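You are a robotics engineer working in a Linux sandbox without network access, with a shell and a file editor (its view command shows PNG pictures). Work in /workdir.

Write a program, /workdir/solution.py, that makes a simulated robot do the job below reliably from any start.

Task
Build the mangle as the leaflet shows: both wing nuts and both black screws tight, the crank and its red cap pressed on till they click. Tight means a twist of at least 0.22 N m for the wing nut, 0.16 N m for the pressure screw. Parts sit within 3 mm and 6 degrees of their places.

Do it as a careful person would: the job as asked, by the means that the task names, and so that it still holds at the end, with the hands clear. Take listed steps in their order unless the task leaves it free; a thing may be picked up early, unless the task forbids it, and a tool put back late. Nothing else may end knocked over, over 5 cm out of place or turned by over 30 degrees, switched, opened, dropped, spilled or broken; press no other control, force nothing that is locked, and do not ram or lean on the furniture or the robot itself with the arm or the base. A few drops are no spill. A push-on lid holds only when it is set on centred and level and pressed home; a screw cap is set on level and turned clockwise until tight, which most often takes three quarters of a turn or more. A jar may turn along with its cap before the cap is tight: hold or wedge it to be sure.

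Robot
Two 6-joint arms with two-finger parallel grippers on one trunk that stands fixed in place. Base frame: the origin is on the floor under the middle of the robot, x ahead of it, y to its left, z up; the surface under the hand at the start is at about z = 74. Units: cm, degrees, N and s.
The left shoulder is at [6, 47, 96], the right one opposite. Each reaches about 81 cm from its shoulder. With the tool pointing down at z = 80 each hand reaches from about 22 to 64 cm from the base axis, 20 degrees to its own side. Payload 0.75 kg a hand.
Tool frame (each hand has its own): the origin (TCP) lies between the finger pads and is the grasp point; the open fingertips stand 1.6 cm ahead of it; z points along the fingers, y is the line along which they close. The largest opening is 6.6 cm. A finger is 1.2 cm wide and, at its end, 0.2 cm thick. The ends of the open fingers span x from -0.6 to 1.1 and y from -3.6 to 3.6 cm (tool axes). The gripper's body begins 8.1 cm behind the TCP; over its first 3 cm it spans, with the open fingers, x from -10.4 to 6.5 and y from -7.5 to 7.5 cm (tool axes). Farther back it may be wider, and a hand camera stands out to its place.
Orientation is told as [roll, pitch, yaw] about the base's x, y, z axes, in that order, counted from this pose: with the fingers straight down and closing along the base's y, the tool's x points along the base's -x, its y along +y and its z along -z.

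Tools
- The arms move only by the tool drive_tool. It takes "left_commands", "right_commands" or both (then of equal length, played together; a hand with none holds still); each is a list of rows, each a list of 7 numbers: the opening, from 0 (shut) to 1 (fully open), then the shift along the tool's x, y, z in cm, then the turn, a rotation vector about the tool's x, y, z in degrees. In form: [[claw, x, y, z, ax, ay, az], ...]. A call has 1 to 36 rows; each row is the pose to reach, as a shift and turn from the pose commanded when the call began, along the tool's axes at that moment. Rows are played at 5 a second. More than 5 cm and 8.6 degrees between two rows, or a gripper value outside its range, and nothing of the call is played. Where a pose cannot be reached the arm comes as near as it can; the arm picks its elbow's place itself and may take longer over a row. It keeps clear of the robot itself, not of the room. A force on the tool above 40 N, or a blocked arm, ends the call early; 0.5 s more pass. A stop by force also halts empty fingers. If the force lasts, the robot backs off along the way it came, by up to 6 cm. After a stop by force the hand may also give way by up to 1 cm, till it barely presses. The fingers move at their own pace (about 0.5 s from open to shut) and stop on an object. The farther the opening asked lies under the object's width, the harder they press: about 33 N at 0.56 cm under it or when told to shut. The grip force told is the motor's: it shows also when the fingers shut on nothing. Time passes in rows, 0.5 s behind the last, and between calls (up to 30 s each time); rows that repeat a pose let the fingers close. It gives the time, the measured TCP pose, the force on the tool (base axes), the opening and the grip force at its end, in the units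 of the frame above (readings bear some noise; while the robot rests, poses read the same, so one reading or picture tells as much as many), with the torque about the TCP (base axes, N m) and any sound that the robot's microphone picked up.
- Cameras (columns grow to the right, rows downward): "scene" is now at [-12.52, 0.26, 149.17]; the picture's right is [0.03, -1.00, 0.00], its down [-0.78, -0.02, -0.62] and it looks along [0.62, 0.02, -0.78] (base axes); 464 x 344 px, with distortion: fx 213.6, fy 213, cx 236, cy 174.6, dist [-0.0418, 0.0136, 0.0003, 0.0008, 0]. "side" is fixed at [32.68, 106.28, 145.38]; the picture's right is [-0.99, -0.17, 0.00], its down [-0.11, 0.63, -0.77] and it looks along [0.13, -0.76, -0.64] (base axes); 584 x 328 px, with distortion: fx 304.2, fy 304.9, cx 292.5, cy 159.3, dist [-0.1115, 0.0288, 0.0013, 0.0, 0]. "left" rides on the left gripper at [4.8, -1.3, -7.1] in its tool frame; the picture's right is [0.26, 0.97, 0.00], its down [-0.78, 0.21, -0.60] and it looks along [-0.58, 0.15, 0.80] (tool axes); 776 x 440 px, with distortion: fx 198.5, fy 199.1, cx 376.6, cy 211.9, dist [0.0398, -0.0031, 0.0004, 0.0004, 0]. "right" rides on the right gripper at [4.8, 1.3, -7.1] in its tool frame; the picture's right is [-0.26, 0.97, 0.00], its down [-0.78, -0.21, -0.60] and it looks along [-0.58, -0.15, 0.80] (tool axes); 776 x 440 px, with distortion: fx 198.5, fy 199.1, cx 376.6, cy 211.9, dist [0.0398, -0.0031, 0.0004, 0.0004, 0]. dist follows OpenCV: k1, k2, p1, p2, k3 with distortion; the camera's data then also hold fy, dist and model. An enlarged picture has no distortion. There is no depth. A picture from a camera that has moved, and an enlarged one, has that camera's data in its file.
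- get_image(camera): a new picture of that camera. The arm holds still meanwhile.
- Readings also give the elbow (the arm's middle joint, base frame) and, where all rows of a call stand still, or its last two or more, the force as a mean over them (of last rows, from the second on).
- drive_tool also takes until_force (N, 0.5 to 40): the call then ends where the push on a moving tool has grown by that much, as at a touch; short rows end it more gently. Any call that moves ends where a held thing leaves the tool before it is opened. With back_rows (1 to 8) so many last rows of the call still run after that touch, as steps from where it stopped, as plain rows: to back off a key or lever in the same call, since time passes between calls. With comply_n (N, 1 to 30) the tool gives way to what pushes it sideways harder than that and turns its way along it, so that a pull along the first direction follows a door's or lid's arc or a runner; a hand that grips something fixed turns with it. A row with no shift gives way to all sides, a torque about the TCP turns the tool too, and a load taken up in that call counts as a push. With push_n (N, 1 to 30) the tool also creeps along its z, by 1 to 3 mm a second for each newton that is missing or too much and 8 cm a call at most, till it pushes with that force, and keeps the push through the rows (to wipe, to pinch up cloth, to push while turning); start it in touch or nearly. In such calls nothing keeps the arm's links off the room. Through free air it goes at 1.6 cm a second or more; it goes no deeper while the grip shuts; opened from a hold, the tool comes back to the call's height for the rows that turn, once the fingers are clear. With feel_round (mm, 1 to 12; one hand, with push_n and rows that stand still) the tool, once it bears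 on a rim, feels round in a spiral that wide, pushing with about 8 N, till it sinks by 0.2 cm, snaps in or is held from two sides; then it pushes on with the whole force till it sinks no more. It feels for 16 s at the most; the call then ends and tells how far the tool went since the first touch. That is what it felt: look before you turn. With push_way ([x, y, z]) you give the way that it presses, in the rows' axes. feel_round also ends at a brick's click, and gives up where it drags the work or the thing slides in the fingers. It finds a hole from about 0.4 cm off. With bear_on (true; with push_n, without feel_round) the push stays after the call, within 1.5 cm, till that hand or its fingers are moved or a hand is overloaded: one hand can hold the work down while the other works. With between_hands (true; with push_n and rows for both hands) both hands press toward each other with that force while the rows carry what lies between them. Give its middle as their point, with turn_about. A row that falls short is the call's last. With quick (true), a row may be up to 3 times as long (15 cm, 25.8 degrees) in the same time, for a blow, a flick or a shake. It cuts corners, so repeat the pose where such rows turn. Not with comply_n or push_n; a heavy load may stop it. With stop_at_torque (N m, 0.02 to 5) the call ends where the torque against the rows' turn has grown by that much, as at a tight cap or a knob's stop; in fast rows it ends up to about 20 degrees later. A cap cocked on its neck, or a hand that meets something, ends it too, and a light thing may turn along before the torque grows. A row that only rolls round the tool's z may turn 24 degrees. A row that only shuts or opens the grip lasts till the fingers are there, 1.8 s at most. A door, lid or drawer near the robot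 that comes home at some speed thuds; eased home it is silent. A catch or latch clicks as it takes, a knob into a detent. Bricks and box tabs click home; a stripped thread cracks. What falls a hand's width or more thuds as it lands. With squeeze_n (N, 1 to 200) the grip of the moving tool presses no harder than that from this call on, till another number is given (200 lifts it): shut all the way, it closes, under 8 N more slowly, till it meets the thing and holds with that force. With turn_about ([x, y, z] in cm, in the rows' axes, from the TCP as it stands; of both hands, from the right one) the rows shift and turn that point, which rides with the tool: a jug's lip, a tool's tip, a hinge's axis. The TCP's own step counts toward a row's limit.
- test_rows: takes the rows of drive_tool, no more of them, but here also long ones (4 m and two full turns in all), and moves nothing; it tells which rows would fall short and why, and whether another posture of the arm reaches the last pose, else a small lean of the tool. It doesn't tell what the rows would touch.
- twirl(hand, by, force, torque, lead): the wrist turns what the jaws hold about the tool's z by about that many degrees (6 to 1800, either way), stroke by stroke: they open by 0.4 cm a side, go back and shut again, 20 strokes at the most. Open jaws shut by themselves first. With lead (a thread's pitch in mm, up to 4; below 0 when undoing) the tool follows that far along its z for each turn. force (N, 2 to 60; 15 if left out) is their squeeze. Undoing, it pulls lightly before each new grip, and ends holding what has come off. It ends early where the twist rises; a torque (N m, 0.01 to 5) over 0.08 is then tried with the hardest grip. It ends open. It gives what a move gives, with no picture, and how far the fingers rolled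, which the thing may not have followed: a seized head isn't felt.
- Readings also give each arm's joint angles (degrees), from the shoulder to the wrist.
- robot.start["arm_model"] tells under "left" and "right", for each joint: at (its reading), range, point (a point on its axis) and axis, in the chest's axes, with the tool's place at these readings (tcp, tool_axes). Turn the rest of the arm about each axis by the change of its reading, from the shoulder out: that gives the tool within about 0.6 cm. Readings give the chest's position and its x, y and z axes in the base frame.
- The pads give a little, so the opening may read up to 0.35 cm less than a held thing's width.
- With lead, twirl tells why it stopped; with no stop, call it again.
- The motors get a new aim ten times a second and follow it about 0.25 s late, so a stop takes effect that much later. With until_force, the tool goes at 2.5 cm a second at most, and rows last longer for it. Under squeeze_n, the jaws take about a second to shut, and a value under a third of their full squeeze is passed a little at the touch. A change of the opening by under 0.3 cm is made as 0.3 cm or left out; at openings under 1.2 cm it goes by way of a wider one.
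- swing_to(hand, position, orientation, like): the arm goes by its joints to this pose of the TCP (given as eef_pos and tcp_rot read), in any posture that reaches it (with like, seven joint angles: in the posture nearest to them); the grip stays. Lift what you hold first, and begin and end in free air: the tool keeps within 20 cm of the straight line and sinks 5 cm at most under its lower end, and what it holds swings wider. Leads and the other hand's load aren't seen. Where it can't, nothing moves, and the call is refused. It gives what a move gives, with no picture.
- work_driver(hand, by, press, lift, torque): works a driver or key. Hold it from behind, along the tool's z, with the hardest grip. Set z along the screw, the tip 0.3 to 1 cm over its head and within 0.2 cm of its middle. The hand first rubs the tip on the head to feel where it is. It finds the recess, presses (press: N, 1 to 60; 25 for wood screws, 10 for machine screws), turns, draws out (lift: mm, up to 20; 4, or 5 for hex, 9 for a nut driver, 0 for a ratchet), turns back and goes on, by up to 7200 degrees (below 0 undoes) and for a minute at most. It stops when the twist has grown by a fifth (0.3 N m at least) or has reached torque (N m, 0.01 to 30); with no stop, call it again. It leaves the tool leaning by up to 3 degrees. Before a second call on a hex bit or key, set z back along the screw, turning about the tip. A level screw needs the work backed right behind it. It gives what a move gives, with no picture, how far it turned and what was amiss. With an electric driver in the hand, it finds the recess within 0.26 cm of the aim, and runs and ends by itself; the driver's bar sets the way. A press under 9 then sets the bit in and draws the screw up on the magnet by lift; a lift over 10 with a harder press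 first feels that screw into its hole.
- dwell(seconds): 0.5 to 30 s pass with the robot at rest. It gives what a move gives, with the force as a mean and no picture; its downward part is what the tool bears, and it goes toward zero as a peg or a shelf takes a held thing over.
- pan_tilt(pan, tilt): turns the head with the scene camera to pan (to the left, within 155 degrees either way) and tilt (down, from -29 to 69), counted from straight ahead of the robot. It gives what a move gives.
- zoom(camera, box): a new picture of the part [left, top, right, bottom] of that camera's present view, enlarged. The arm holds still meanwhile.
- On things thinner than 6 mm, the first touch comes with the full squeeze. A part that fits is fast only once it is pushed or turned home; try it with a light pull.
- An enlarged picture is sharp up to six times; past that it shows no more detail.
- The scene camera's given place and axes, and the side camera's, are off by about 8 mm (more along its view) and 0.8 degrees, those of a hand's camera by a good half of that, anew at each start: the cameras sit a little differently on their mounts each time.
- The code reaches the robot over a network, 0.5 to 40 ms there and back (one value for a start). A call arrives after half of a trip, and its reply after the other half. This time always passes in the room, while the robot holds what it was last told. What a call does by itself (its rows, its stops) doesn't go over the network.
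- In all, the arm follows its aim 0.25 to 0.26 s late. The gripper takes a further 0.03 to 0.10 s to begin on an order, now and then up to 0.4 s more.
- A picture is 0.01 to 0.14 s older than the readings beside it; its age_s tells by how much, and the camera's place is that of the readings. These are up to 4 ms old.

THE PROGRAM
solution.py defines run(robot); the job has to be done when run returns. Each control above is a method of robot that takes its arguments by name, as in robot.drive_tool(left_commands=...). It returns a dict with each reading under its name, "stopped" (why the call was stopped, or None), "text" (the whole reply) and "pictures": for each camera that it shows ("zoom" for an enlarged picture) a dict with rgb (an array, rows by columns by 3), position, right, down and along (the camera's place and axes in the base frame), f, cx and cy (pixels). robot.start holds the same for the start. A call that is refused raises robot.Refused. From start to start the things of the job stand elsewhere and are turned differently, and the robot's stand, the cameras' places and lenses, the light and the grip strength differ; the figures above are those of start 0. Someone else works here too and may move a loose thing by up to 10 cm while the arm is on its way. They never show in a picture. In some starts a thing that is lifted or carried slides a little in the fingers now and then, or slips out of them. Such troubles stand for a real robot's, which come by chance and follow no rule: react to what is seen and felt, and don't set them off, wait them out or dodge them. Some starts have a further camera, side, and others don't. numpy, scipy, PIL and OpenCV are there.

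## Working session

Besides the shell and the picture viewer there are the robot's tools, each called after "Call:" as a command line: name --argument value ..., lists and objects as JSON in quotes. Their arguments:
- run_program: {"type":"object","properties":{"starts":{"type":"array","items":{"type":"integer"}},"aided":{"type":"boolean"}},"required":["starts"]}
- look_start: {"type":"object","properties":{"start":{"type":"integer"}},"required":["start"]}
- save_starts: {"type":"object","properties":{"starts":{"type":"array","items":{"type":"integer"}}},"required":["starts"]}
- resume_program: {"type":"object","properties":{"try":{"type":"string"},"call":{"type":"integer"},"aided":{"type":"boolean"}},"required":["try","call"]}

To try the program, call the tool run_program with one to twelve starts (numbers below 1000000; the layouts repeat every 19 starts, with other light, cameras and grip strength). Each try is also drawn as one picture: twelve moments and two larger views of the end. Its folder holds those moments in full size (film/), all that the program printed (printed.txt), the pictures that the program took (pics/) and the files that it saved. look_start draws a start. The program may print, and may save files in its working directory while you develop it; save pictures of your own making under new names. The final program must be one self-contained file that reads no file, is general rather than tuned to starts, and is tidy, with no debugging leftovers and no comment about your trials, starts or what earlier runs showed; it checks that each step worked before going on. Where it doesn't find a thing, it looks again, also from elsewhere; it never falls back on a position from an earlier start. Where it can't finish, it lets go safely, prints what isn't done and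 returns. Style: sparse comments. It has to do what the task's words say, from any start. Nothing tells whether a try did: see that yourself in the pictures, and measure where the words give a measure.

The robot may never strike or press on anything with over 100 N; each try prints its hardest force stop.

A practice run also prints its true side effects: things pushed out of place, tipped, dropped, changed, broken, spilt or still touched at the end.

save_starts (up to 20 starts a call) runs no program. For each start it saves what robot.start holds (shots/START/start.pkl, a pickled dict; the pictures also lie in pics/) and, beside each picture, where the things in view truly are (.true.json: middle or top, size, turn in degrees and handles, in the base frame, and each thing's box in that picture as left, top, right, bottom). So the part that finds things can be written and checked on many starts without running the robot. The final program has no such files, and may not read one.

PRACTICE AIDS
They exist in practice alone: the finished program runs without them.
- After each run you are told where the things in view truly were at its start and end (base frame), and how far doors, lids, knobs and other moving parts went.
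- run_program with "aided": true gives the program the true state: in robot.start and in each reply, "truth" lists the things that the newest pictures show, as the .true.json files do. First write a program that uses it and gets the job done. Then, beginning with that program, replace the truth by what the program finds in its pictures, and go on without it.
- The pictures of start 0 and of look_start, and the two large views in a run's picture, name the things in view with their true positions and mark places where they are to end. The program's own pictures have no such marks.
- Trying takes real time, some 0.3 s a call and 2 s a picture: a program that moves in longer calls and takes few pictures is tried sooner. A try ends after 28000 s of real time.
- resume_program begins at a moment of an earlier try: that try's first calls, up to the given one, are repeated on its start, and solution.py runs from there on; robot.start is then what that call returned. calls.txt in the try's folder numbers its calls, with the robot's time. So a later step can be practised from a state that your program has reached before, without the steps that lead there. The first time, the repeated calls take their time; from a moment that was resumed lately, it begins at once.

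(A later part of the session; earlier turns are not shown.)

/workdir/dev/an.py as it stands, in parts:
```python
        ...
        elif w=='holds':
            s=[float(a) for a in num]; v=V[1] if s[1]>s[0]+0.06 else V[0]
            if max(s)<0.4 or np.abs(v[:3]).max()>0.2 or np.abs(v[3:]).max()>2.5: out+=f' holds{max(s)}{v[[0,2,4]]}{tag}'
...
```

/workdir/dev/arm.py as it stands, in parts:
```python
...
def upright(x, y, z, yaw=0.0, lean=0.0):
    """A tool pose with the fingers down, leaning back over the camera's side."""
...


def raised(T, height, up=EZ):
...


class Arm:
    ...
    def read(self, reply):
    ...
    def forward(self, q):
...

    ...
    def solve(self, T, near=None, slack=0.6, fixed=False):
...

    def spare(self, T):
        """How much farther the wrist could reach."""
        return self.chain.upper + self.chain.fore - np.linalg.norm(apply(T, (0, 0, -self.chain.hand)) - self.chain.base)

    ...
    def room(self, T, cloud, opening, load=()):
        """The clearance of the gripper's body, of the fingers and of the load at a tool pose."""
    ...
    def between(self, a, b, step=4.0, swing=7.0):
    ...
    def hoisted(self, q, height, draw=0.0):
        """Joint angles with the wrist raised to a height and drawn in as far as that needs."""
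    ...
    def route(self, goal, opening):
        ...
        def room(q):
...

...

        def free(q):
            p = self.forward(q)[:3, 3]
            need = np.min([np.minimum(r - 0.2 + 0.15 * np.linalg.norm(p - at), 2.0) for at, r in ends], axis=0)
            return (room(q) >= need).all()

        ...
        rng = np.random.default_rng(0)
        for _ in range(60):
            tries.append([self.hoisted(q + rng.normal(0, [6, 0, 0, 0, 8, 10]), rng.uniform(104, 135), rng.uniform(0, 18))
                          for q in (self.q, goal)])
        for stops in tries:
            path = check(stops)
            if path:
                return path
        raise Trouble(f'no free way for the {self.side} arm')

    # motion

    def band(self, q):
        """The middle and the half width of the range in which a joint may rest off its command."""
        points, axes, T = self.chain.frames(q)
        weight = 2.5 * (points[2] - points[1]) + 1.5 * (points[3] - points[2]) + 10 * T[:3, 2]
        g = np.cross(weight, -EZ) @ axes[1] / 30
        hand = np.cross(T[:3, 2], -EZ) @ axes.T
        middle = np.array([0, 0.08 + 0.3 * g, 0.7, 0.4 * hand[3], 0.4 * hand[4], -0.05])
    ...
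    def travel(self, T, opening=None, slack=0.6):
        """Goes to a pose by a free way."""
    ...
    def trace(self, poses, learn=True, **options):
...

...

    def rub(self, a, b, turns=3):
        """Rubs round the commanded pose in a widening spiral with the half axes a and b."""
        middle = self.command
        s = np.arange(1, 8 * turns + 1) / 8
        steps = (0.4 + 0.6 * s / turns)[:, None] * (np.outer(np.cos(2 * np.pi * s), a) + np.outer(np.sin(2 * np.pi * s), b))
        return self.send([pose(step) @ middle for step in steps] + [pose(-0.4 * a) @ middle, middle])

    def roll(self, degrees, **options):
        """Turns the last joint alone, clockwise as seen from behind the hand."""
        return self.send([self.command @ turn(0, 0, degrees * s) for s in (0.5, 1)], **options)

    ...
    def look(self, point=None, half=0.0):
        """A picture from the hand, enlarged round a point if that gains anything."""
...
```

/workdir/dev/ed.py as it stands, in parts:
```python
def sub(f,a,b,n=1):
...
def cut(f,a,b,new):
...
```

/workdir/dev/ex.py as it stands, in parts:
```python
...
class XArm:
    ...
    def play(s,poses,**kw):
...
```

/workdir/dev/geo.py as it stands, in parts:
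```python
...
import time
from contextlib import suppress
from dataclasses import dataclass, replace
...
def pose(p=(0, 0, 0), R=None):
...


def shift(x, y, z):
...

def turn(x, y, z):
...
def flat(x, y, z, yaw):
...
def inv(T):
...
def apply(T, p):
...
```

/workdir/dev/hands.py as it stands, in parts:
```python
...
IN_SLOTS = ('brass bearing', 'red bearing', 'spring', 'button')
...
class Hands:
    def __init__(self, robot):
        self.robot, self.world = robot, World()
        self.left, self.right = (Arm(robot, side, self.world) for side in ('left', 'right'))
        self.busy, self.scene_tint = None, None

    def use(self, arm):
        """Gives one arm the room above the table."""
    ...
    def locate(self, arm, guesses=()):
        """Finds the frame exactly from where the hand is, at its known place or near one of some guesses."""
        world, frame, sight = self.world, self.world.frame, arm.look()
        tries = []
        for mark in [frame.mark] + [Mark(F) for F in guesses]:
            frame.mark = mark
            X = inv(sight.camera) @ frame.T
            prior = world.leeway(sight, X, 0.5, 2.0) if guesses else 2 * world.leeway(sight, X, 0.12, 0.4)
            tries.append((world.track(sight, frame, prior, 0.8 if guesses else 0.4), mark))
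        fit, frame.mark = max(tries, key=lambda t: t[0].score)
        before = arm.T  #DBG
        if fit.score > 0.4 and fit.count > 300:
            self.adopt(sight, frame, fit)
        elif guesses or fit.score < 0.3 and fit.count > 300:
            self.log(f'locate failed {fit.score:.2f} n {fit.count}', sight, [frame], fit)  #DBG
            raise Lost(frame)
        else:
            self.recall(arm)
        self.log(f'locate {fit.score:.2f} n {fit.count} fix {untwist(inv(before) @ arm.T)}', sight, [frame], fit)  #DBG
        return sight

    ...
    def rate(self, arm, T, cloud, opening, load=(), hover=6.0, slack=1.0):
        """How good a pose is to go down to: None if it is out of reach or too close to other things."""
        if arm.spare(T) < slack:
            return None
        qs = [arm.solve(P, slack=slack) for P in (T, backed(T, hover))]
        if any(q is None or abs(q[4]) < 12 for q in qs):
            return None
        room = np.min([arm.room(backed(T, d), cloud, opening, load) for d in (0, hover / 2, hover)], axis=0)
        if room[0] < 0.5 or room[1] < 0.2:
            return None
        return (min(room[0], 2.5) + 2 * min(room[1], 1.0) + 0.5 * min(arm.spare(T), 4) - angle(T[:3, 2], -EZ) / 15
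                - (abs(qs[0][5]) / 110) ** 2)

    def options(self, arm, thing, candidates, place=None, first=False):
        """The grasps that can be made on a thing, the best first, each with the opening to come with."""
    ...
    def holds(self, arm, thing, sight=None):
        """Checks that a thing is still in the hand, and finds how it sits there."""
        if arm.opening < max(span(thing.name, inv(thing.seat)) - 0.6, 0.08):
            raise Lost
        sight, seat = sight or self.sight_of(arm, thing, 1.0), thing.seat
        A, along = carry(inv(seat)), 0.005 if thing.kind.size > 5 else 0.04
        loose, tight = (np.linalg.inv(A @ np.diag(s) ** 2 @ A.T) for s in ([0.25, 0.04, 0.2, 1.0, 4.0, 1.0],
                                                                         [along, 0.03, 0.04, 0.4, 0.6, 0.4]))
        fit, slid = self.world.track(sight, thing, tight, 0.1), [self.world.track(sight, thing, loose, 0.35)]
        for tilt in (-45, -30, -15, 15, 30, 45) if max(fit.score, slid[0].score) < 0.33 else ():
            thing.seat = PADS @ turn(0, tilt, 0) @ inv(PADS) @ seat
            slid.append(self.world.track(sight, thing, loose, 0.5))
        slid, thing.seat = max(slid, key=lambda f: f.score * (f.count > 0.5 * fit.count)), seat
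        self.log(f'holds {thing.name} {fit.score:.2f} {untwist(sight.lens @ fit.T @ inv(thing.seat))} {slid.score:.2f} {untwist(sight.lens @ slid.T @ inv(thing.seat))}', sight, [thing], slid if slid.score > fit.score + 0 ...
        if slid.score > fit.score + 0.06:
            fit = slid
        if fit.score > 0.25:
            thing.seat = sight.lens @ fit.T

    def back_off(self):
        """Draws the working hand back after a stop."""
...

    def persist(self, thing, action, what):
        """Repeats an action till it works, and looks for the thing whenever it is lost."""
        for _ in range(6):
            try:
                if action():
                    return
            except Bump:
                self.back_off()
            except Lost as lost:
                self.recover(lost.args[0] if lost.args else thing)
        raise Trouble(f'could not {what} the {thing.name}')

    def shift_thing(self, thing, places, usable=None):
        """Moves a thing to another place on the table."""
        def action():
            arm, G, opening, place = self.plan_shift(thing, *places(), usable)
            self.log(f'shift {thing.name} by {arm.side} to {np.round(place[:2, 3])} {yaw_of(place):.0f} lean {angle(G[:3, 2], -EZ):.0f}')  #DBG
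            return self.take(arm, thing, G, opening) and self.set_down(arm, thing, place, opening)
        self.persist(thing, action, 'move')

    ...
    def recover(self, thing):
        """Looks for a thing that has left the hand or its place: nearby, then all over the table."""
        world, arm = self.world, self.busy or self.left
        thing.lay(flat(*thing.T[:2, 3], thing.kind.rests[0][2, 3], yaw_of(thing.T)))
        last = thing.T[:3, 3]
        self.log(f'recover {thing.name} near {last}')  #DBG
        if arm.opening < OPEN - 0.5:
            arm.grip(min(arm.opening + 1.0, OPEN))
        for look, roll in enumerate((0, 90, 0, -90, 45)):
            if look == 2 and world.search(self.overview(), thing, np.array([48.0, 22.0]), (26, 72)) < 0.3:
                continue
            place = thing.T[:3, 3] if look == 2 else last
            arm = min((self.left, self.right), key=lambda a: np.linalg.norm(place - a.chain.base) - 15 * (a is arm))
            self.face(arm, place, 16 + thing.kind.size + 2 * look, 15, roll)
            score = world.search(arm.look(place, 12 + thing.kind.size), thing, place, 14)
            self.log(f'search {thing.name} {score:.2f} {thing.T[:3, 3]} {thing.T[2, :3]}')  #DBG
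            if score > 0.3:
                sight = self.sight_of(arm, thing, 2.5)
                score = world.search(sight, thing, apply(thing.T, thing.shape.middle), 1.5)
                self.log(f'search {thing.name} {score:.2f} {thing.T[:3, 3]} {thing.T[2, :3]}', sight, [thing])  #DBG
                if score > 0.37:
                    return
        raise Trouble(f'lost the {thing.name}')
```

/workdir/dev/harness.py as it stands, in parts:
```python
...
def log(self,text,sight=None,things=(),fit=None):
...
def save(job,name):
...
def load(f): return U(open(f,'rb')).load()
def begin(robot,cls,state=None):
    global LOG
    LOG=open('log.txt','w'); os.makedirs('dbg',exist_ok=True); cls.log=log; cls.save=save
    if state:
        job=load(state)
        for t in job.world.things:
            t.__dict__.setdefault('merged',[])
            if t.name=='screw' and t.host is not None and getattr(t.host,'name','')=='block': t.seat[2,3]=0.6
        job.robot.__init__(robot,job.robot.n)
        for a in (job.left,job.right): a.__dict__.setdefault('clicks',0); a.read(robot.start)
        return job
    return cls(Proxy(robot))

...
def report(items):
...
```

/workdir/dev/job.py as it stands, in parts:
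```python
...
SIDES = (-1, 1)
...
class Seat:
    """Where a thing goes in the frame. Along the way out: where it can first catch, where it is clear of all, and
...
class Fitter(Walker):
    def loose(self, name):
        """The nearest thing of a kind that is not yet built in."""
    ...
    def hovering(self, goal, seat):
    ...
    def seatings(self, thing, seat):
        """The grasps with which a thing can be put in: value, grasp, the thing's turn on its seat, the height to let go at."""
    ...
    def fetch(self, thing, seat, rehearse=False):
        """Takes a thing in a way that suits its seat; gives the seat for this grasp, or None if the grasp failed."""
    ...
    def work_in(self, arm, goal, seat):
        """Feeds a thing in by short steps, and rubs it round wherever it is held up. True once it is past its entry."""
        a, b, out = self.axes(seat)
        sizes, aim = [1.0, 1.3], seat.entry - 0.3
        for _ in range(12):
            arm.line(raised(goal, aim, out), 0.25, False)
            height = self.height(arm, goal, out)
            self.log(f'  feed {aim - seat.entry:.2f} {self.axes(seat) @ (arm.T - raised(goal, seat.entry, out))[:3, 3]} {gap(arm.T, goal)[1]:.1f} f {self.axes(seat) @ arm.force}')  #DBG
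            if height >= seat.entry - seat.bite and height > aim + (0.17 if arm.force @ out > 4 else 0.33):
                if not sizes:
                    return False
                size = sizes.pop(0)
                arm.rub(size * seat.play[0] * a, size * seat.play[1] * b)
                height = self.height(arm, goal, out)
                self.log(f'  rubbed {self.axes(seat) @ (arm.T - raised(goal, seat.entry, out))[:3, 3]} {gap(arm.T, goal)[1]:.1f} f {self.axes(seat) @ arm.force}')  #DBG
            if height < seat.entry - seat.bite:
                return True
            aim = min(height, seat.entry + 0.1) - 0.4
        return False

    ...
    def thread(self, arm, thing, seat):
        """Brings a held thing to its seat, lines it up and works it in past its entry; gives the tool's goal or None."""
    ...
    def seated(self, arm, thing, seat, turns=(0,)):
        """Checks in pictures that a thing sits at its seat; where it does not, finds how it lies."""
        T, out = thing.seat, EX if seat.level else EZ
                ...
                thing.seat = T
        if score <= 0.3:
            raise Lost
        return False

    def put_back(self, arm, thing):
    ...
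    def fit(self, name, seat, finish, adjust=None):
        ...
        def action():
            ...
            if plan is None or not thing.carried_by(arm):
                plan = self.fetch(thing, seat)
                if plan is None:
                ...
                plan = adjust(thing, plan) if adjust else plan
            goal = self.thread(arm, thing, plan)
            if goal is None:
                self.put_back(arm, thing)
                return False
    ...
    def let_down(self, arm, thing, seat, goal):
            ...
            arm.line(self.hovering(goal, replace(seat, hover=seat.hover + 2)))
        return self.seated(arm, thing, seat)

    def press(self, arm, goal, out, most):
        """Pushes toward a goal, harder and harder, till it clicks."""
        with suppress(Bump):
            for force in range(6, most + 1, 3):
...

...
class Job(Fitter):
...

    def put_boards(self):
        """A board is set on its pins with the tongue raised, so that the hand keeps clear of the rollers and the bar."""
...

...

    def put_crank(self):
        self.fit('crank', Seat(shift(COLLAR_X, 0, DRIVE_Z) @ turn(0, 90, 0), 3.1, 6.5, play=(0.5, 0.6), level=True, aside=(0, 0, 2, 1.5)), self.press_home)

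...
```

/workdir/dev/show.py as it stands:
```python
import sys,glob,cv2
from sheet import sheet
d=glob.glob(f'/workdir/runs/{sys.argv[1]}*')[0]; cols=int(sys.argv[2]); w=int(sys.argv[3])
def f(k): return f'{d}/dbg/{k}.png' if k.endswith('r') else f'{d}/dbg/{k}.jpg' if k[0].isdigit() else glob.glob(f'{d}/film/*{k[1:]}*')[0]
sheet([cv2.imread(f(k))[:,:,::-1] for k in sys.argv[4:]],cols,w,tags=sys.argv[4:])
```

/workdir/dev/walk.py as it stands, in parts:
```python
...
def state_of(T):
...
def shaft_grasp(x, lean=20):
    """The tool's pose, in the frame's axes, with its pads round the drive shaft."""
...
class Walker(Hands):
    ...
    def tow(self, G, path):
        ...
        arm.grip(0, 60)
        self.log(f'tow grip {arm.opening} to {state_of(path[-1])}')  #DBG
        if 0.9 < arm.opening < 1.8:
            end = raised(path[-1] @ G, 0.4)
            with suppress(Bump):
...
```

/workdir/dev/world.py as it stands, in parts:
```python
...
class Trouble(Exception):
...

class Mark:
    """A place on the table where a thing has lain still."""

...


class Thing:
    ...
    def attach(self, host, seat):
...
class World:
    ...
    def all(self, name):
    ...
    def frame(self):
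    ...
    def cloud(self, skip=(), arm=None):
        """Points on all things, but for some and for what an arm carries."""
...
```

Call:
resume_program --try "042_start0" --call 818 --aided true

```text
start 0: the program ran to its end; ended at 1162 s after 6 calls; force stops 0; side effects: none; picture: runs/050_start0/film.png
truly, at the start (base frame, cm): mangle frame middle [55.0, 18.3, 83.8], turned -76.0 degrees; drip pan middle [63.8, -14.0, 75.0], turned -63.0 degrees; drive roller middle [44.7, 38.4, 76.8], turned -92.0 degrees; pressure roller middle [43.5, 46.1, 76.8], turned -92.0 degrees; top bar middle [35.6, 16.8, 75.3], turned -96.0 degrees; brass bearing middle [32.2, 0.1, 75.1], turned -85.0 degrees; sliding bearing middle [40.4, 1.4, 75.7], turned -98.0 degrees; coil spring middle [39.9, -11.9, 75.4], turned -96.0 degrees; spring button middle [34.6, -12.5, 74.7], turned -92.0 degrees; feed board middle [62.6, 56.1, 74.5], turned 6.0 degrees; brass bearing middle [31.9, -5.5, 75.1], turned -104.0 degrees; sliding bearing middle [38.6, -5.5, 75.7], turned -114.0 degrees; coil spring middle [36.9, -17.0, 75.4], turned -90.0 degrees; spring button middle [44.0, -24.0, 74.7], turned -64.0 degrees; feed board middle [48.4, 67.7, 74.5], turned -2.0 degrees; wing nut middle [46.4, -0.5, 75.0], turned -2.0 degrees
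truly, at the end (base frame, cm): mangle frame middle [38.5, 20.8, 83.8], turned -90.0 degrees; drip pan middle [38.6, 20.7, 76.6], turned -90.0 degrees; drive roller middle [38.5, 19.3, 80.4], turned 180.0 degrees; pressure roller middle [38.6, 20.6, 84.3], turned 180.0 degrees; top bar middle [38.5, 20.8, 91.9], turned -90.0 degrees; brass bearing middle [38.5, 31.4, 79.7], turned -90.0 degrees; sliding bearing middle [38.7, 31.3, 85.6], turned -91.0 degrees; coil spring middle [38.6, 31.3, 87.5], turned 3.0 degrees; spring button middle [38.7, 31.3, 89.0], turned -32.0 degrees; feed board middle [62.6, 56.1, 74.5], turned 6.0 degrees; brass bearing middle [38.4, 10.4, 79.7], turned -90.0 degrees; sliding bearing middle [38.5, 10.3, 85.6], turned -90.0 degrees; coil spring middle [38.5, 10.3, 87.5], turned -34.0 degrees; spring button middle [38.5, 10.3, 89.0], turned 36.0 degrees; feed board middle [48.4, 67.7, 74.5], turned -2.0 degrees; wing nut middle [35.5, 31.3, 92.8], turned -130.0 degrees
{'name': 'sliding bearing', 'centre': [38.7, 31.3, 85.6], 'size': [2.4, 3.8, 3.4], 'yaw': -91.0, 'tilt': 0, 'foot_top_z': [83.9, 87.3]}
frame [38.5, 20.8, 83.8] -90.0 | drip pan 0.10 0.10 2.60 t0 | drive roller 1.50 -0.00 6.40 t90 | pressure rolle 0.20 0.10 10.30 t90 | top bar 0.00 0.00 17.90 t0 | brass bearing -10.60 0.00 5.70 t0 | sliding bearin -10.50 0.20 11.60 t0 | coil spring -10.50 0.10 13.50 t0 | spring button -10.50 0.20 15.00 t0 | brass bearing 10.40 -0.10 5.70 t0 | sliding bearin 10.50 -0.00 11.60 t0 | coil spring 10.50 -0.00 13.50 t0 | spring button 10.50 -0.00 15.00 t0 | wing nut -10.50 -3.00 18.80 t0
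real 8
```

```bash
cd /workdir/dev; python - <<'E'
import cv2,numpy as np
a=cv2.imread('../runs/050_start0/dbg/2r.png')[::-1,::-1]; b=cv2.imread('../runs/050_start0/dbg/2.jpg')[::-1,::-1]
b=cv2.resize(b,a.shape[1::-1]); w=a.shape[1]
cv2.imwrite('../pics/a.png',cv2.resize(np.hstack([a[:,w//4:-w//4],b[:,w//4:-w//4]]),None,fx=1.4,fy=1.4,interpolation=cv2.INTER_CUBIC))
E
grep -h "truth" ../runs/03[5-9]*/log.txt ../runs/04[0-2]*/log.txt | grep -o "truth [a-z ]*off\|tilt .*" | paste - - | sort | uniq -c
```

```text
(no output)
```

View /workdir/pics/a.png

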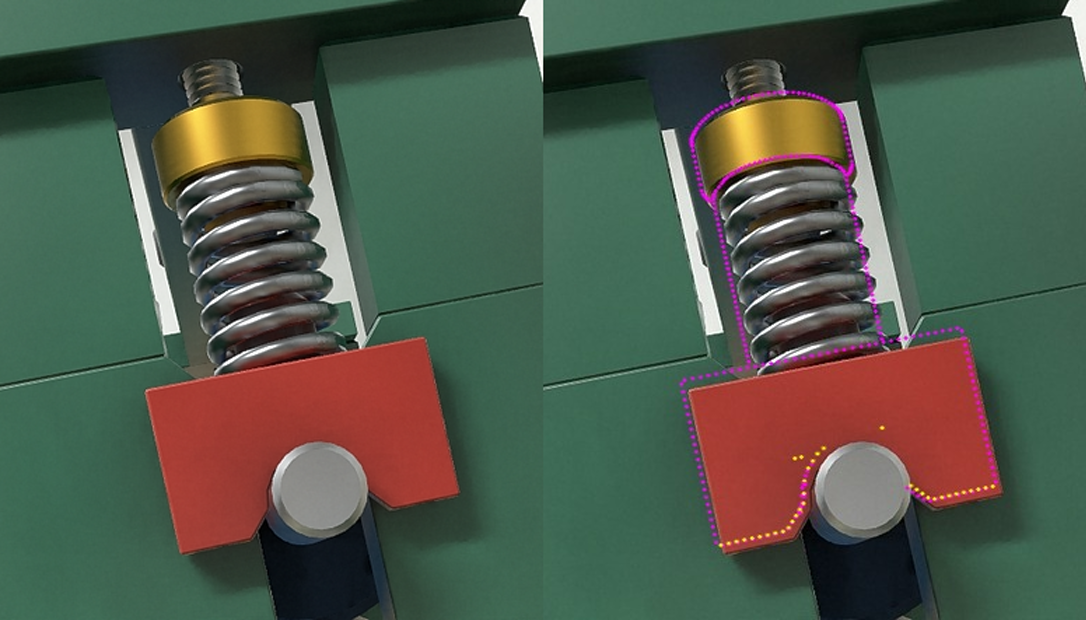

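```bash
cd /workdir/dev; cat > off.py <<'E'
# offline helpers: load a saved state with a robot that does nothing
from job import *
import harness,glob
Job.log=lambda self,text,*a,**k: print(text)
def state(run,step):
    J=harness.load(glob.glob(f'/workdir/runs/{run}*')[0]+f'/state_{step}.pkl')
    for a in (J.left,J.right): a.__dict__.setdefault('clicks',0)
    return J
E
cat > t30.py <<'E'
from off import *
J=state('049_start3','put_screws'); arm=J.left; k=1
T, holes = flat(0, k * BRACKET_PIN_Y, BRACKET_TOP, 90 + 90 * k), [(j * WALL_X, 0, 0) for j in SIDES]
seat=Seat(T @ shift(0, 0, 0.7) @ turn(16, 0, 0), 0.85, 4.0, 0.4, (0.9, 0.45), holes, aside=(7, 0, 3 * k, 0), bite=0.55)
b=J.loose('board')
for v,G,spin,h in J.seatings(b,seat):
    goal=J.world.frame.T@seat.T@G; H=J.hovering(goal,seat); cloud=J.world.cloud([b])
    print(v,h,arm.solve(H),arm.room(H,cloud,5.8,[(b.kind,inv(G))]),arm.room(raised(b.T@G,4),cloud,5.8,[(b.kind,inv(G))]), arm.solve(raised(b.T@G,4)))
    for d in (2,4,8): print(d,arm.room(raised(H,d),cloud,5.8,[(b.kind,inv(G))]),arm.spare(raised(H,d)))
print(J.world.backdrop[::22][:,:2].T)
E
python t30.py
```

```text
-0.19947692384198623 0.2 [ 28.42  55.18  36.95   4.62 102.   -75.42] [2.51 0.82 1.12] [10.55  3.55  2.91] [ -6.37  27.54 104.48   0.77  46.53 173.12]
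2 [3.25 1.19 1.16] 1.146014966955093
4 [3.39 1.56 1.15] 0.6739166688676121
8 [3.25 3.65 3.5 ] -0.45619124078056217
[[ 63.   63.   63.5  63.5  70.5  64.   64.   64.   64.5  64.5  64.5  65.   74.5  65.   65.5  65.5  65.5  66.   66.   66.   66.   66.5  66.5  66.5  67.5  77.5  88. ]
 [-10.5  -9.   -7.5  -6.   -4.5  -3.   -1.5  -0.    1.5   3.    4.5   6.    7.5   9.   10.5  12.   13.5  15.   16.5  18.   19.5  21.   22.5  24.   25.5  27.   28.5]]
```

```bash
cd /workdir/dev; ./lg 049_start3 "saved put_nuts" | head -34 | cut -c1-130; python show.py 049_start3 3 520 134 135 137 139 141 166
```

```text
[742 984s] === saved put_nuts at call 742
[742 984s] carry by right lean 24 to [10.5 0. 16.5]
[746 993s] spot screw 0.45 edges 0.47 <133>
[751 998s] take screw right miss [-0.08 0.09 -0.08 -0.15 0.22 -0.39] opening 3.12 settle [0.24, 0.17, 0.06]
[754 1002s] locate 0.48 n 596 fix [0.09 0.1 -0.03 -0.25 0.1 -0.21] <134>
[755 1002s] holds screw 0.51 [-0.03 0. -0.05 0.62 0.08 -0.3 ] 0.59 [0.05 0.03 -0.1 1.12 -1.89 -0.55] <135>
[757 1004s] locate 0.45 n 598 fix [0.01 0.01 0. 0.02 0.07 0.06] <136>
[758 1004s] holds screw 0.58 [-0. 0.01 -0. 0.05 0. -0.06] 0.58 [-0.01 0.01 0.02 0.05 0.08 -0.3 ] <137>
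[758 1004s] settle [0.04]
[759 1005s] feed -0.30 [-0.06 0.1 0.04] 0.4 f [-7.12 0.66 1.4 ]
[760 1011s] rubbed [0.08 -0.12 0.87] 1.3 f [-0.83 0.4 -0.2 ]
[761 1013s] feed -0.30 [-0.12 0.02 0.11] 0.5 f [3.34 -0.86 -0.6 ]
[762 1018s] rubbed [-0.23 0.28 0.09] 0.9 f [-1.68 0.48 1.8 ]
[763 1020s] feed -0.31 [-0.13 0.2 0.09] 0.7 f [-5.76 1.75 1.8 ]
[765 1020s] locate 0.47 n 598 fix [-0.03 -0.04 0.02 -0.01 -0.01 0.03] <138>
[766 1020s] holds screw 0.54 [-0.01 0.01 -0.01 -0.25 -0.25 0.11] 0.59 [0.03 -0. -0.01 -0.02 -2.07 0.2 ] <139>
[767 1021s] settle [0.24, 0.06]
[768 1022s] feed -0.30 [0.02 -0.05 0.04] 0.4 f [-5.6 2.31 2.1 ]
[769 1028s] rubbed [0.04 -0.6 1.07] 1.3 f [5.67 -2.19 -1.1 ]
[770 1030s] feed -0.30 [-0.07 -0.08 0.06] 0.3 f [5.76 -1.75 1.3 ]
[771 1036s] rubbed [-0.01 0.32 0.06] 0.5 f [3.75 -0.85 1.6 ]
[772 1037s] feed -0.34 [-0.05 0.32 0.05] 0.6 f [3.55 -0.49 5.2 ]
[774 1038s] locate 0.46 n 596 fix [0.01 -0.01 0. -0.04 0.04 0. ] <140>
[775 1038s] holds screw 0.59 [-0.01 -0. 0. 0.08 -0.64 -0.06] 0.59 [0. -0. -0.01 0.09 -0.92 -0.11] <141>
[778 1040s] settle [0.16, 0.23, 0.2, 0.1]
[779 1041s] feed -0.30 [0.02 0.05 -0.27] 0.5 f [-5.32 1.66 0.3 ]
[780 1042s] feed -0.67 [-0.02 0.07 -0.57] 0.3 f [-5.89 2.23 0.8 ]
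[781 1043s] feed -0.97 [-0.06 0.06 -0.87] 0.3 f [-5.9 1.51 1.1 ]
[782 1044s] lower -0.10 [0.06 0.02 0.11] f [2.3 2.9 1.4]
[786 1046s] locate 0.47 n 662 fix [0.01 0. -0.01 -0.04 0.03 0.06] <142>
[787 1046s] inspect screw 0.51 n 281 off [0.03 -0.05 0.03] [0.17 0.39 0.05] of [0.51 0.49 0.39] <143>
[787 1046s] seated screw 0.51 off 0.07
[787 1046s] carry by left lean 0 to [-10.5 0. 16.5]
[790 1056s] locate 0.46 n 859 fix [0.06 0.11 0.02 0.25 0.03 0.08] <144>
```

View /workdir/pics/a.png

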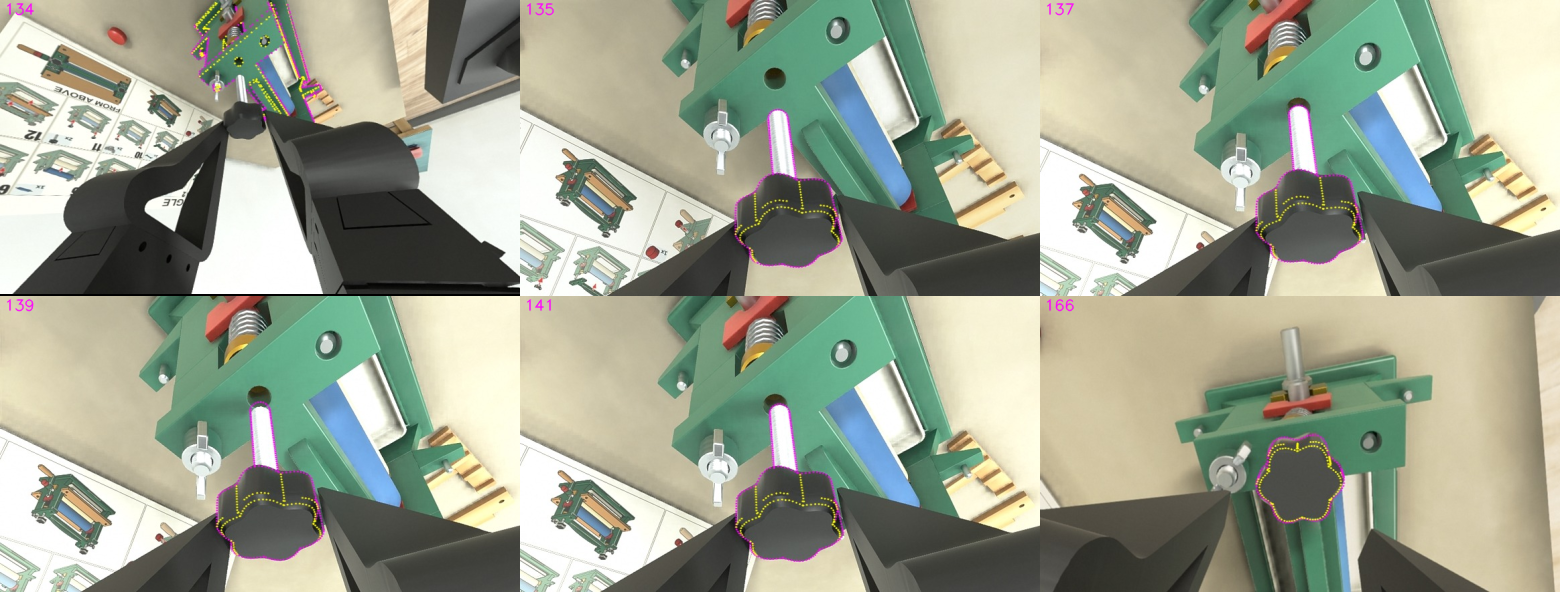

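```bash
cd /workdir/dev; python - <<'E'
from ed import *
sub('world.py','''class Mark:''','''class Barred(Trouble):
    """An arm cannot get where it is to go."""


class Mark:''')
sub('arm.py',"raise Trouble(","raise Barred(",0)
cut('arm.py',"        def free(q):","    # motion",'''        def free(q, growth):
            p = self.forward(q)[:3, 3]
            need = np.min([np.minimum(r - 0.2 + growth * np.linalg.norm(p - at), 0.8 + 8 * growth) for at, r in ends], axis=0)
            return (room(q) >= need).all()

        tries = [[]] + [[self.hoisted(self.q, z, draw), self.hoisted(goal, z, draw)]
                        for draw in (0, 6) for z in range(102, 140, 4)]
        rng = np.random.default_rng(0)
        for _ in range(60):
            tries.append([self.hoisted(q + rng.normal(0, [6, 0, 0, 0, 8, 10]), rng.uniform(104, 135), rng.uniform(0, 18))
                          for q in (self.q, goal)])
        tries = [stops for stops in tries if all(q is not None for q in stops)]
        for growth, count in ((0.15, 21), (0.06, 21), (0.1, None), (0.02, None)):
            for stops in tries[:count]:
                path = [q for a, b in zip([self.q] + stops, stops + [goal]) if np.abs(a - b).max() > 0.05
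                        for q in self.between(a, b)] or [goal]
                halves = [(a + b) / 2 for a, b in zip([self.q] + path, path)]
                if all(free(q, growth) for q in path[:-1] + halves):
                    return path
        raise Barred(f'no free way for the {self.side} arm')

''')
cut('arm.py',"    def rub(self","    def roll(self",'''    def rub(self, T, a, b, turns=3):
        """Rubs round a pose in a widening spiral with the half axes a and b."""
        s = np.arange(1, 8 * turns + 1) / 8
        steps = (0.25 + 0.75 * s / turns)[:, None] * (np.outer(np.cos(2 * np.pi * s), a) + np.outer(np.sin(2 * np.pi * s), b))
        return self.trace([P for P in (pose(step) @ T for step in (*steps, -0.3 * a, 0 * a)) if self.reaches(P)], False)

''')
sub('arm.py','''    def spare(self, T):''','''    def reaches(self, T):
        return self.solve(T, self.q, 0.3, True) is not None

    def spare(self, T):''')
sub('job.py',"arm.rub(size * seat.play[0] * a, size * seat.play[1] * b)","arm.rub(raised(goal, aim, out), size * seat.play[0] * a, size * seat.play[1] * b)")
sub('walk.py',"""        if 0.9 < arm.opening < 1.8:
""","""        path = list(takewhile(lambda F: arm.reaches(raised(F @ G, 0.9)), path))
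        if 0.9 < arm.opening < 1.8 and path:
""")
sub('walk.py',"self.log(f'tow grip {arm.opening} to {state_of(path[-1])}')","self.log(f'tow grip {arm.opening} to {state_of(path[-1])} {[round(arm.spare(F @ G), 1) for F in path]} {[arm.reaches(raised(F @ G, 0.9)) for F in path]}')")
sub('walk.py',"with suppress(Bump):","with suppress(Bump, Barred):")
sub('walk.py',"""            except Bump:
                self.back_off()
            except Lost:
                self.recover(frame)
""","""            except (Bump, Barred):
                self.back_off()
            except Lost:
                self.regain(frame)
""")
sub('hands.py',"self.busy, self.scene_tint = None, None","self.busy, self.scene_tint = None, None\n        self.unrest, self.dice = 0.0, np.random.default_rng(0)")
sub('hands.py',"""- (abs(qs[0][5]) / 110) ** 2)

""","""- (abs(qs[0][5]) / 110) ** 2 + self.unrest * self.dice.normal())

""")
sub('harness.py',"        job.robot.__init__","        job.__dict__.setdefault('unrest',0.0); job.__dict__.setdefault('dice',np.random.default_rng(0))\n        job.robot.__init__")
sub('off.py',"    return J","    J.__dict__.setdefault('unrest',0.0); J.__dict__.setdefault('dice',np.random.default_rng(0))\n    return J")
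cut('hands.py',"    def persist(self","    def shift_thing",'''    def persist(self, thing, action, what):
        """Repeats an action till it works, with ever more varied plans, and looks for the thing whenever it is lost."""
        for attempt in range(8):
            self.unrest = 0.4 * max(attempt - 1, 0)
            try:
                if action():
                    self.unrest = 0.0
                    return
            except (Bump, Barred) as error:
                self.log(f'note {error!r}')  #DBG
                self.back_off()
            except Lost as lost:
                self.regain(lost.args[0] if lost.args else thing)
        raise Trouble(f'could not {what} the {thing.name}')

''')
sub('hands.py',"""                if score > 0.37:
                    return
        raise Trouble(f'lost the {thing.name}')""","""                if score > 0.37:
                    return True
        return False

    def regain(self, thing):
        if not self.recover(thing):
            raise Trouble(f'lost the {thing.name}')""")
sub('hands.py',"elif guesses or fit.score < 0.3 and fit.count > 300:","elif guesses or fit.score < 0.22 and fit.count > 150:")
sub('hands.py',"if fit.score > 0.4 and fit.count > 300:","if fit.score > 0.37 and fit.count > 300:")
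sub('hands.py',"""        if slid.score > fit.score + 0.06:
            fit = slid""","""        if slid.score > fit.score + (0.06 if thing.kind.size > 5 else 0.025):
            fit = slid""")
sub('an.py',"s[0]+0.06","s[0]+0.025")
sub('job.py',"""        if score <= 0.3:
            raise Lost
        return False
""","""        if score > 0.3 or self.recover(thing):
            return False
        print(f'The {thing.name} is hard to see at its seat, and lies nowhere else.')
        thing.attach(self.world.frame, T)
        return True
""")
sub('job.py',"""        return self.seated(arm, thing, seat)

    def wind""","""        return arm.clicks > 0

    def wind""")
sub('job.py',"""            goal = self.thread(arm, thing, plan)
            if goal is None:
""","""            goal = None
            with suppress(Barred):
                goal = self.thread(arm, thing, plan)
            if goal is None:
""")
sub('job.py',"plan = self.fetch(thing, seat)","plan = self.fetch(thing, seat, seat.aside and not seat.level)")
sub('job.py',"aside=(7, 0, 3 * k, 0), bite=0.55","aside=(6, 0, 1.5 * k, 0), bite=0.55")
E
grep -n "^import\|^from" geo.py vis.py; sed -i 's/^from contextlib import suppress/&\nfrom itertools import takewhile/' geo.py; python -c "import job; job.takewhile"
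cat > ../solution.py <<'E'
import sys; sys.path.insert(0,'/workdir/dev')
from job import *
import harness
@harness.guard
def run(robot):
    J=harness.begin(robot,Job,'/workdir/runs/049_start3/state_put_screws.pkl')
    r=robot.get_image(camera='scene'); J.robot.n+=1; print(harness.report(r['truth']))
    arm=J.right; J.use(arm)
    arm.travel(J.world.frame.T@shaft_grasp(17,35)@shift(-3,0,0),6.6)
    s=J.locate(arm)
    s=arm.look(apply(J.world.frame.T,(11,0,12.8)),4.2); J.log('side',s,[t for t in J.world.things if t.name in IN_SLOTS])
    for step in ['put_boards','put_crank','put_cap']: getattr(J,step)(); J.save(step)
    arm.travel(J.world.frame.T@upright(19,0,14,180,10),6.6); J.locate(arm)
    s=arm.look(apply(J.world.frame.T,(13,0,6.4)),3); J.log('side',s,[t for t in J.world.things if t.name in ('crank','cap')])
E
```

```text
geo.py:1:import math
geo.py:2:import time
geo.py:3:from contextlib import suppress
geo.py:4:from dataclasses import dataclass, replace
geo.py:6:import cv2
geo.py:7:import numpy as np
geo.py:8:from scipy import ndimage, optimize
geo.py:9:from scipy.spatial import ConvexHull, cKDTree
geo.py:10:from scipy.spatial.transform import Rotation
vis.py:1:from geo import *
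```

Call:
resume_program --try "049_start3" --call 948 --aided true

```text
start 3: the program ran to its end; ended at 1372 s after 38 calls; force stops 0; side effects: mg board0 is still touched; mg bar is still touched; picture: runs/051_start3/film.png
truly, at the start (base frame, cm): mangle frame middle [47.1, 16.1, 83.8], turned -86.0 degrees; drip pan middle [54.2, -18.2, 75.0], turned -91.0 degrees; drive roller middle [45.2, 35.1, 76.8], turned -90.0 degrees; pressure roller middle [43.8, 42.7, 76.8], turned -90.0 degrees; top bar middle [28.8, 18.6, 75.3], turned -90.0 degrees; brass bearing middle [28.5, -1.1, 75.1], turned -116.0 degrees; sliding bearing middle [35.3, -3.8, 75.7], turned -97.0 degrees; coil spring middle [33.9, -17.3, 75.4], turned -64.0 degrees; spring button middle [24.4, -17.7, 74.7], turned -75.0 degrees; feed board middle [48.0, 51.3, 74.5], turned -2.0 degrees; brass bearing middle [28.2, -7.7, 75.1], turned -85.0 degrees; sliding bearing middle [35.5, -9.5, 75.7], turned -72.0 degrees; coil spring middle [29.4, -16.3, 75.4], turned -67.0 degrees; spring button middle [30.3, -26.8, 74.7], turned -63.0 degrees; feed board middle [52.5, 64.6, 74.5], turned -18.0 degrees; wing nut middle [40.1, 0.6, 75.0], turned -9.0 degrees
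truly, at the end (base frame, cm): mangle frame middle [41.4, 16.5, 83.8], turned -106.0 degrees; drip pan middle [41.5, 16.6, 76.6], turned -106.0 degrees; drive roller middle [41.0, 15.3, 80.4], turned 165.0 degrees; pressure roller middle [41.2, 16.4, 84.3], turned 164.0 degrees; top bar middle [41.3, 16.5, 91.9], turned -106.0 degrees; brass bearing middle [44.2, 26.7, 79.7], turned -106.0 degrees; sliding bearing middle [44.2, 26.6, 85.6], turned -106.0 degrees; coil spring middle [38.7, 6.3, 87.5], turned 21.0 degrees; spring button middle [44.6, 26.5, 89.0], turned 3.0 degrees; feed board middle [48.5, 16.2, 83.9], turned 70.0 degrees; brass bearing middle [38.6, 6.5, 79.7], turned -106.0 degrees; sliding bearing middle [38.6, 6.4, 85.6], turned 74.0 degrees; coil spring middle [44.4, 26.5, 87.5], turned 2.0 degrees; spring button middle [38.8, 6.2, 89.0], turned 22.0 degrees; feed board middle [52.5, 64.6, 74.5], turned -18.0 degrees; wing nut middle [41.3, 27.5, 92.8], turned -145.0 degrees
frame [41.4, 16.5, 83.8] -106.0 | drip pan -0.12 0.07 2.60 t0 | drive roller 1.26 -0.05 6.40 t90 | pressure rolle 0.15 -0.16 10.30 t90 | top bar 0.03 -0.10 17.90 t0 | brass bearing -10.58 -0.12 5.70 t0 | sliding bearin -10.48 -0.09 11.60 t6 | coil spring 10.55 0.22 13.50 t4 | spring button -10.49 0.32 15.00 t6 | brass bearing 10.38 0.06 5.70 t0 | sliding bearin 10.48 0.09 11.60 t4 | coil spring -10.44 0.13 13.50 t6 | spring button 10.62 0.34 15.00 t4 | wing nut -10.55 -3.13 18.80 t0
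, in put_back
    raise Trouble(f'no place to set down the {thing.name}')
world.Trouble: no place to set down the board

real 133
```

```bash
cd /workdir/dev; python an.py 051; grep truth ../runs/051*/log.txt; python - <<'E'
import cv2,numpy as np,re,glob
d=glob.glob('../runs/051*')[0]; ids=re.findall(r'side <(\d+)>',open(d+'/log.txt').read()); ims=[]
for i in ids:
    a=cv2.imread(f'{d}/dbg/{i}r.png')[::-1,::-1]; b=cv2.resize(cv2.imread(f'{d}/dbg/{i}.jpg')[::-1,::-1],a.shape[1::-1]); w=a.shape[1]
    ims+=[a[:,w//4:-w//4],b[:,w//4:-w//4]]
cv2.imwrite('../pics/a.png',np.hstack(ims))
E
```

```text
===== 051_start3
locate 0.58 n 438[-0.34 0.02 0.12]<1>
954 board h0.2 holds0.8[-0.26 0.14 18.48]<6> |note Barred('no free way for the left arm') |back off holds0.76[-0.13 0.06 11.7 ]<9> rub0.8 rub0.05
world.Trouble: no place to set down the board
[981 1354s]      truth feed board off [-0.13  0.13  0.23] yaw 69.0 tilt 22
```

View /workdir/pics/a.png

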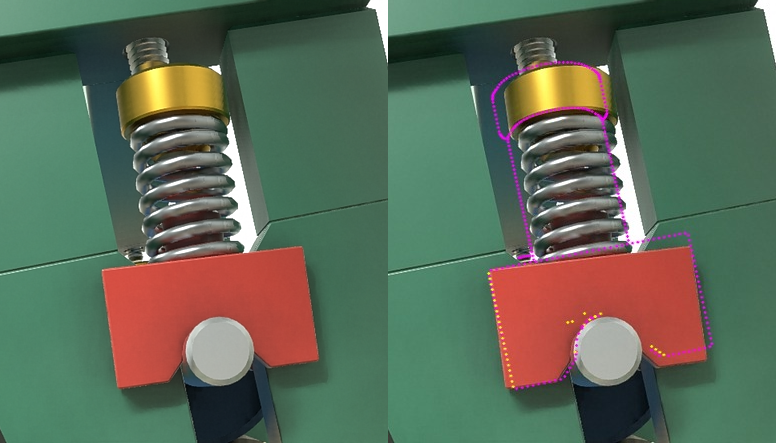

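```bash
cd /workdir/dev; ./lg 051 | head -30 | cut -c1-160; python show.py 051 3 520 3 4 5 6 7 9
```

```text
[953 1297s] locate 0.58 n 438 fix [-0.34 0.02 0.12 -0.27 -0.26 0.01] <1>
[954 1297s] side <2>
[954 1297s] fetch board lean 0 height 0.2
[957 1309s] locate 0.45 n 624 fix [0.17 0.05 0.04 0.13 -0.24 -0.13] <3>
[960 1320s] spot board 0.54 edges 0.54 <4>
[967 1328s] take board left miss [-0.04 -0.07 0.11 0.14 -0.1 -0.2 ] opening 5.7 settle [0.23, 0.23, 0.09]
[971 1342s] locate 0.45 n 164 fix [0.16 0.02 0.04 0.13 -0.23 -0.15] <5>
[971 1342s] holds board 0.05 [-0. 0.04 0.01 -0.21 0.06 -0.21] 0.80 [-0.26 -0. 0.14 0.07 18.48 -0.19] <6>
[971 1342s] note Barred('no free way for the left arm')
[971 1342s] back off
[974 1347s] locate 0.48 n 162 fix [0.17 0.02 -0.02 0.07 -0.22 -0.19] <7>
[974 1347s] holds board 0.61 [0. -0. 0.01 -0.04 0.16 0.03] 0.61 [0.08 0. -0.03 0.04 0.04 0.05] <8>
[977 1350s] holds board 0.21 [0. 0. -0.03 0.12 -1.51 0.52] 0.76 [-0.13 0.03 0.06 2.42 11.7 2.57] <9>
[981 1354s] settle [2.51, 1.74, 1.78, 1.8, 1.8]
[981 1354s] truth feed board off [-0.13 0.13 0.23] yaw 69.0 tilt 22
[982 1356s] feed -0.30 [-1.34 0.86 0.93] 1.9 f [-7.93 2.09 17.7 ]
[983 1362s] rubbed [-1.19 0.83 0.8 ] 1.6 f [-8.83 -4.89 14.6 ]
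[984 1364s] feed -0.30 [-1.2 0.83 0.8 ] 2.1 f [-5.78 5.99 16. ]
[985 1370s] rubbed [-1.12 0.9 0.05] 1.7 f [-4.22 4.45 2.2 ]
[986 1372s] feed -0.35 [-1.13 0.91 0.04] 1.7 f [-1.53 9.43 5.6 ]
 harness.py", line 71, in run
 File "solution.py", line 12, in run
 job.py", line 475, in put_boards
 job.py", line 216, in fit
 hands.py", line 438, in persist
 job.py", line 213, in action
 job.py", line 195, in put_back
world.Trouble: no place to set down the board
```

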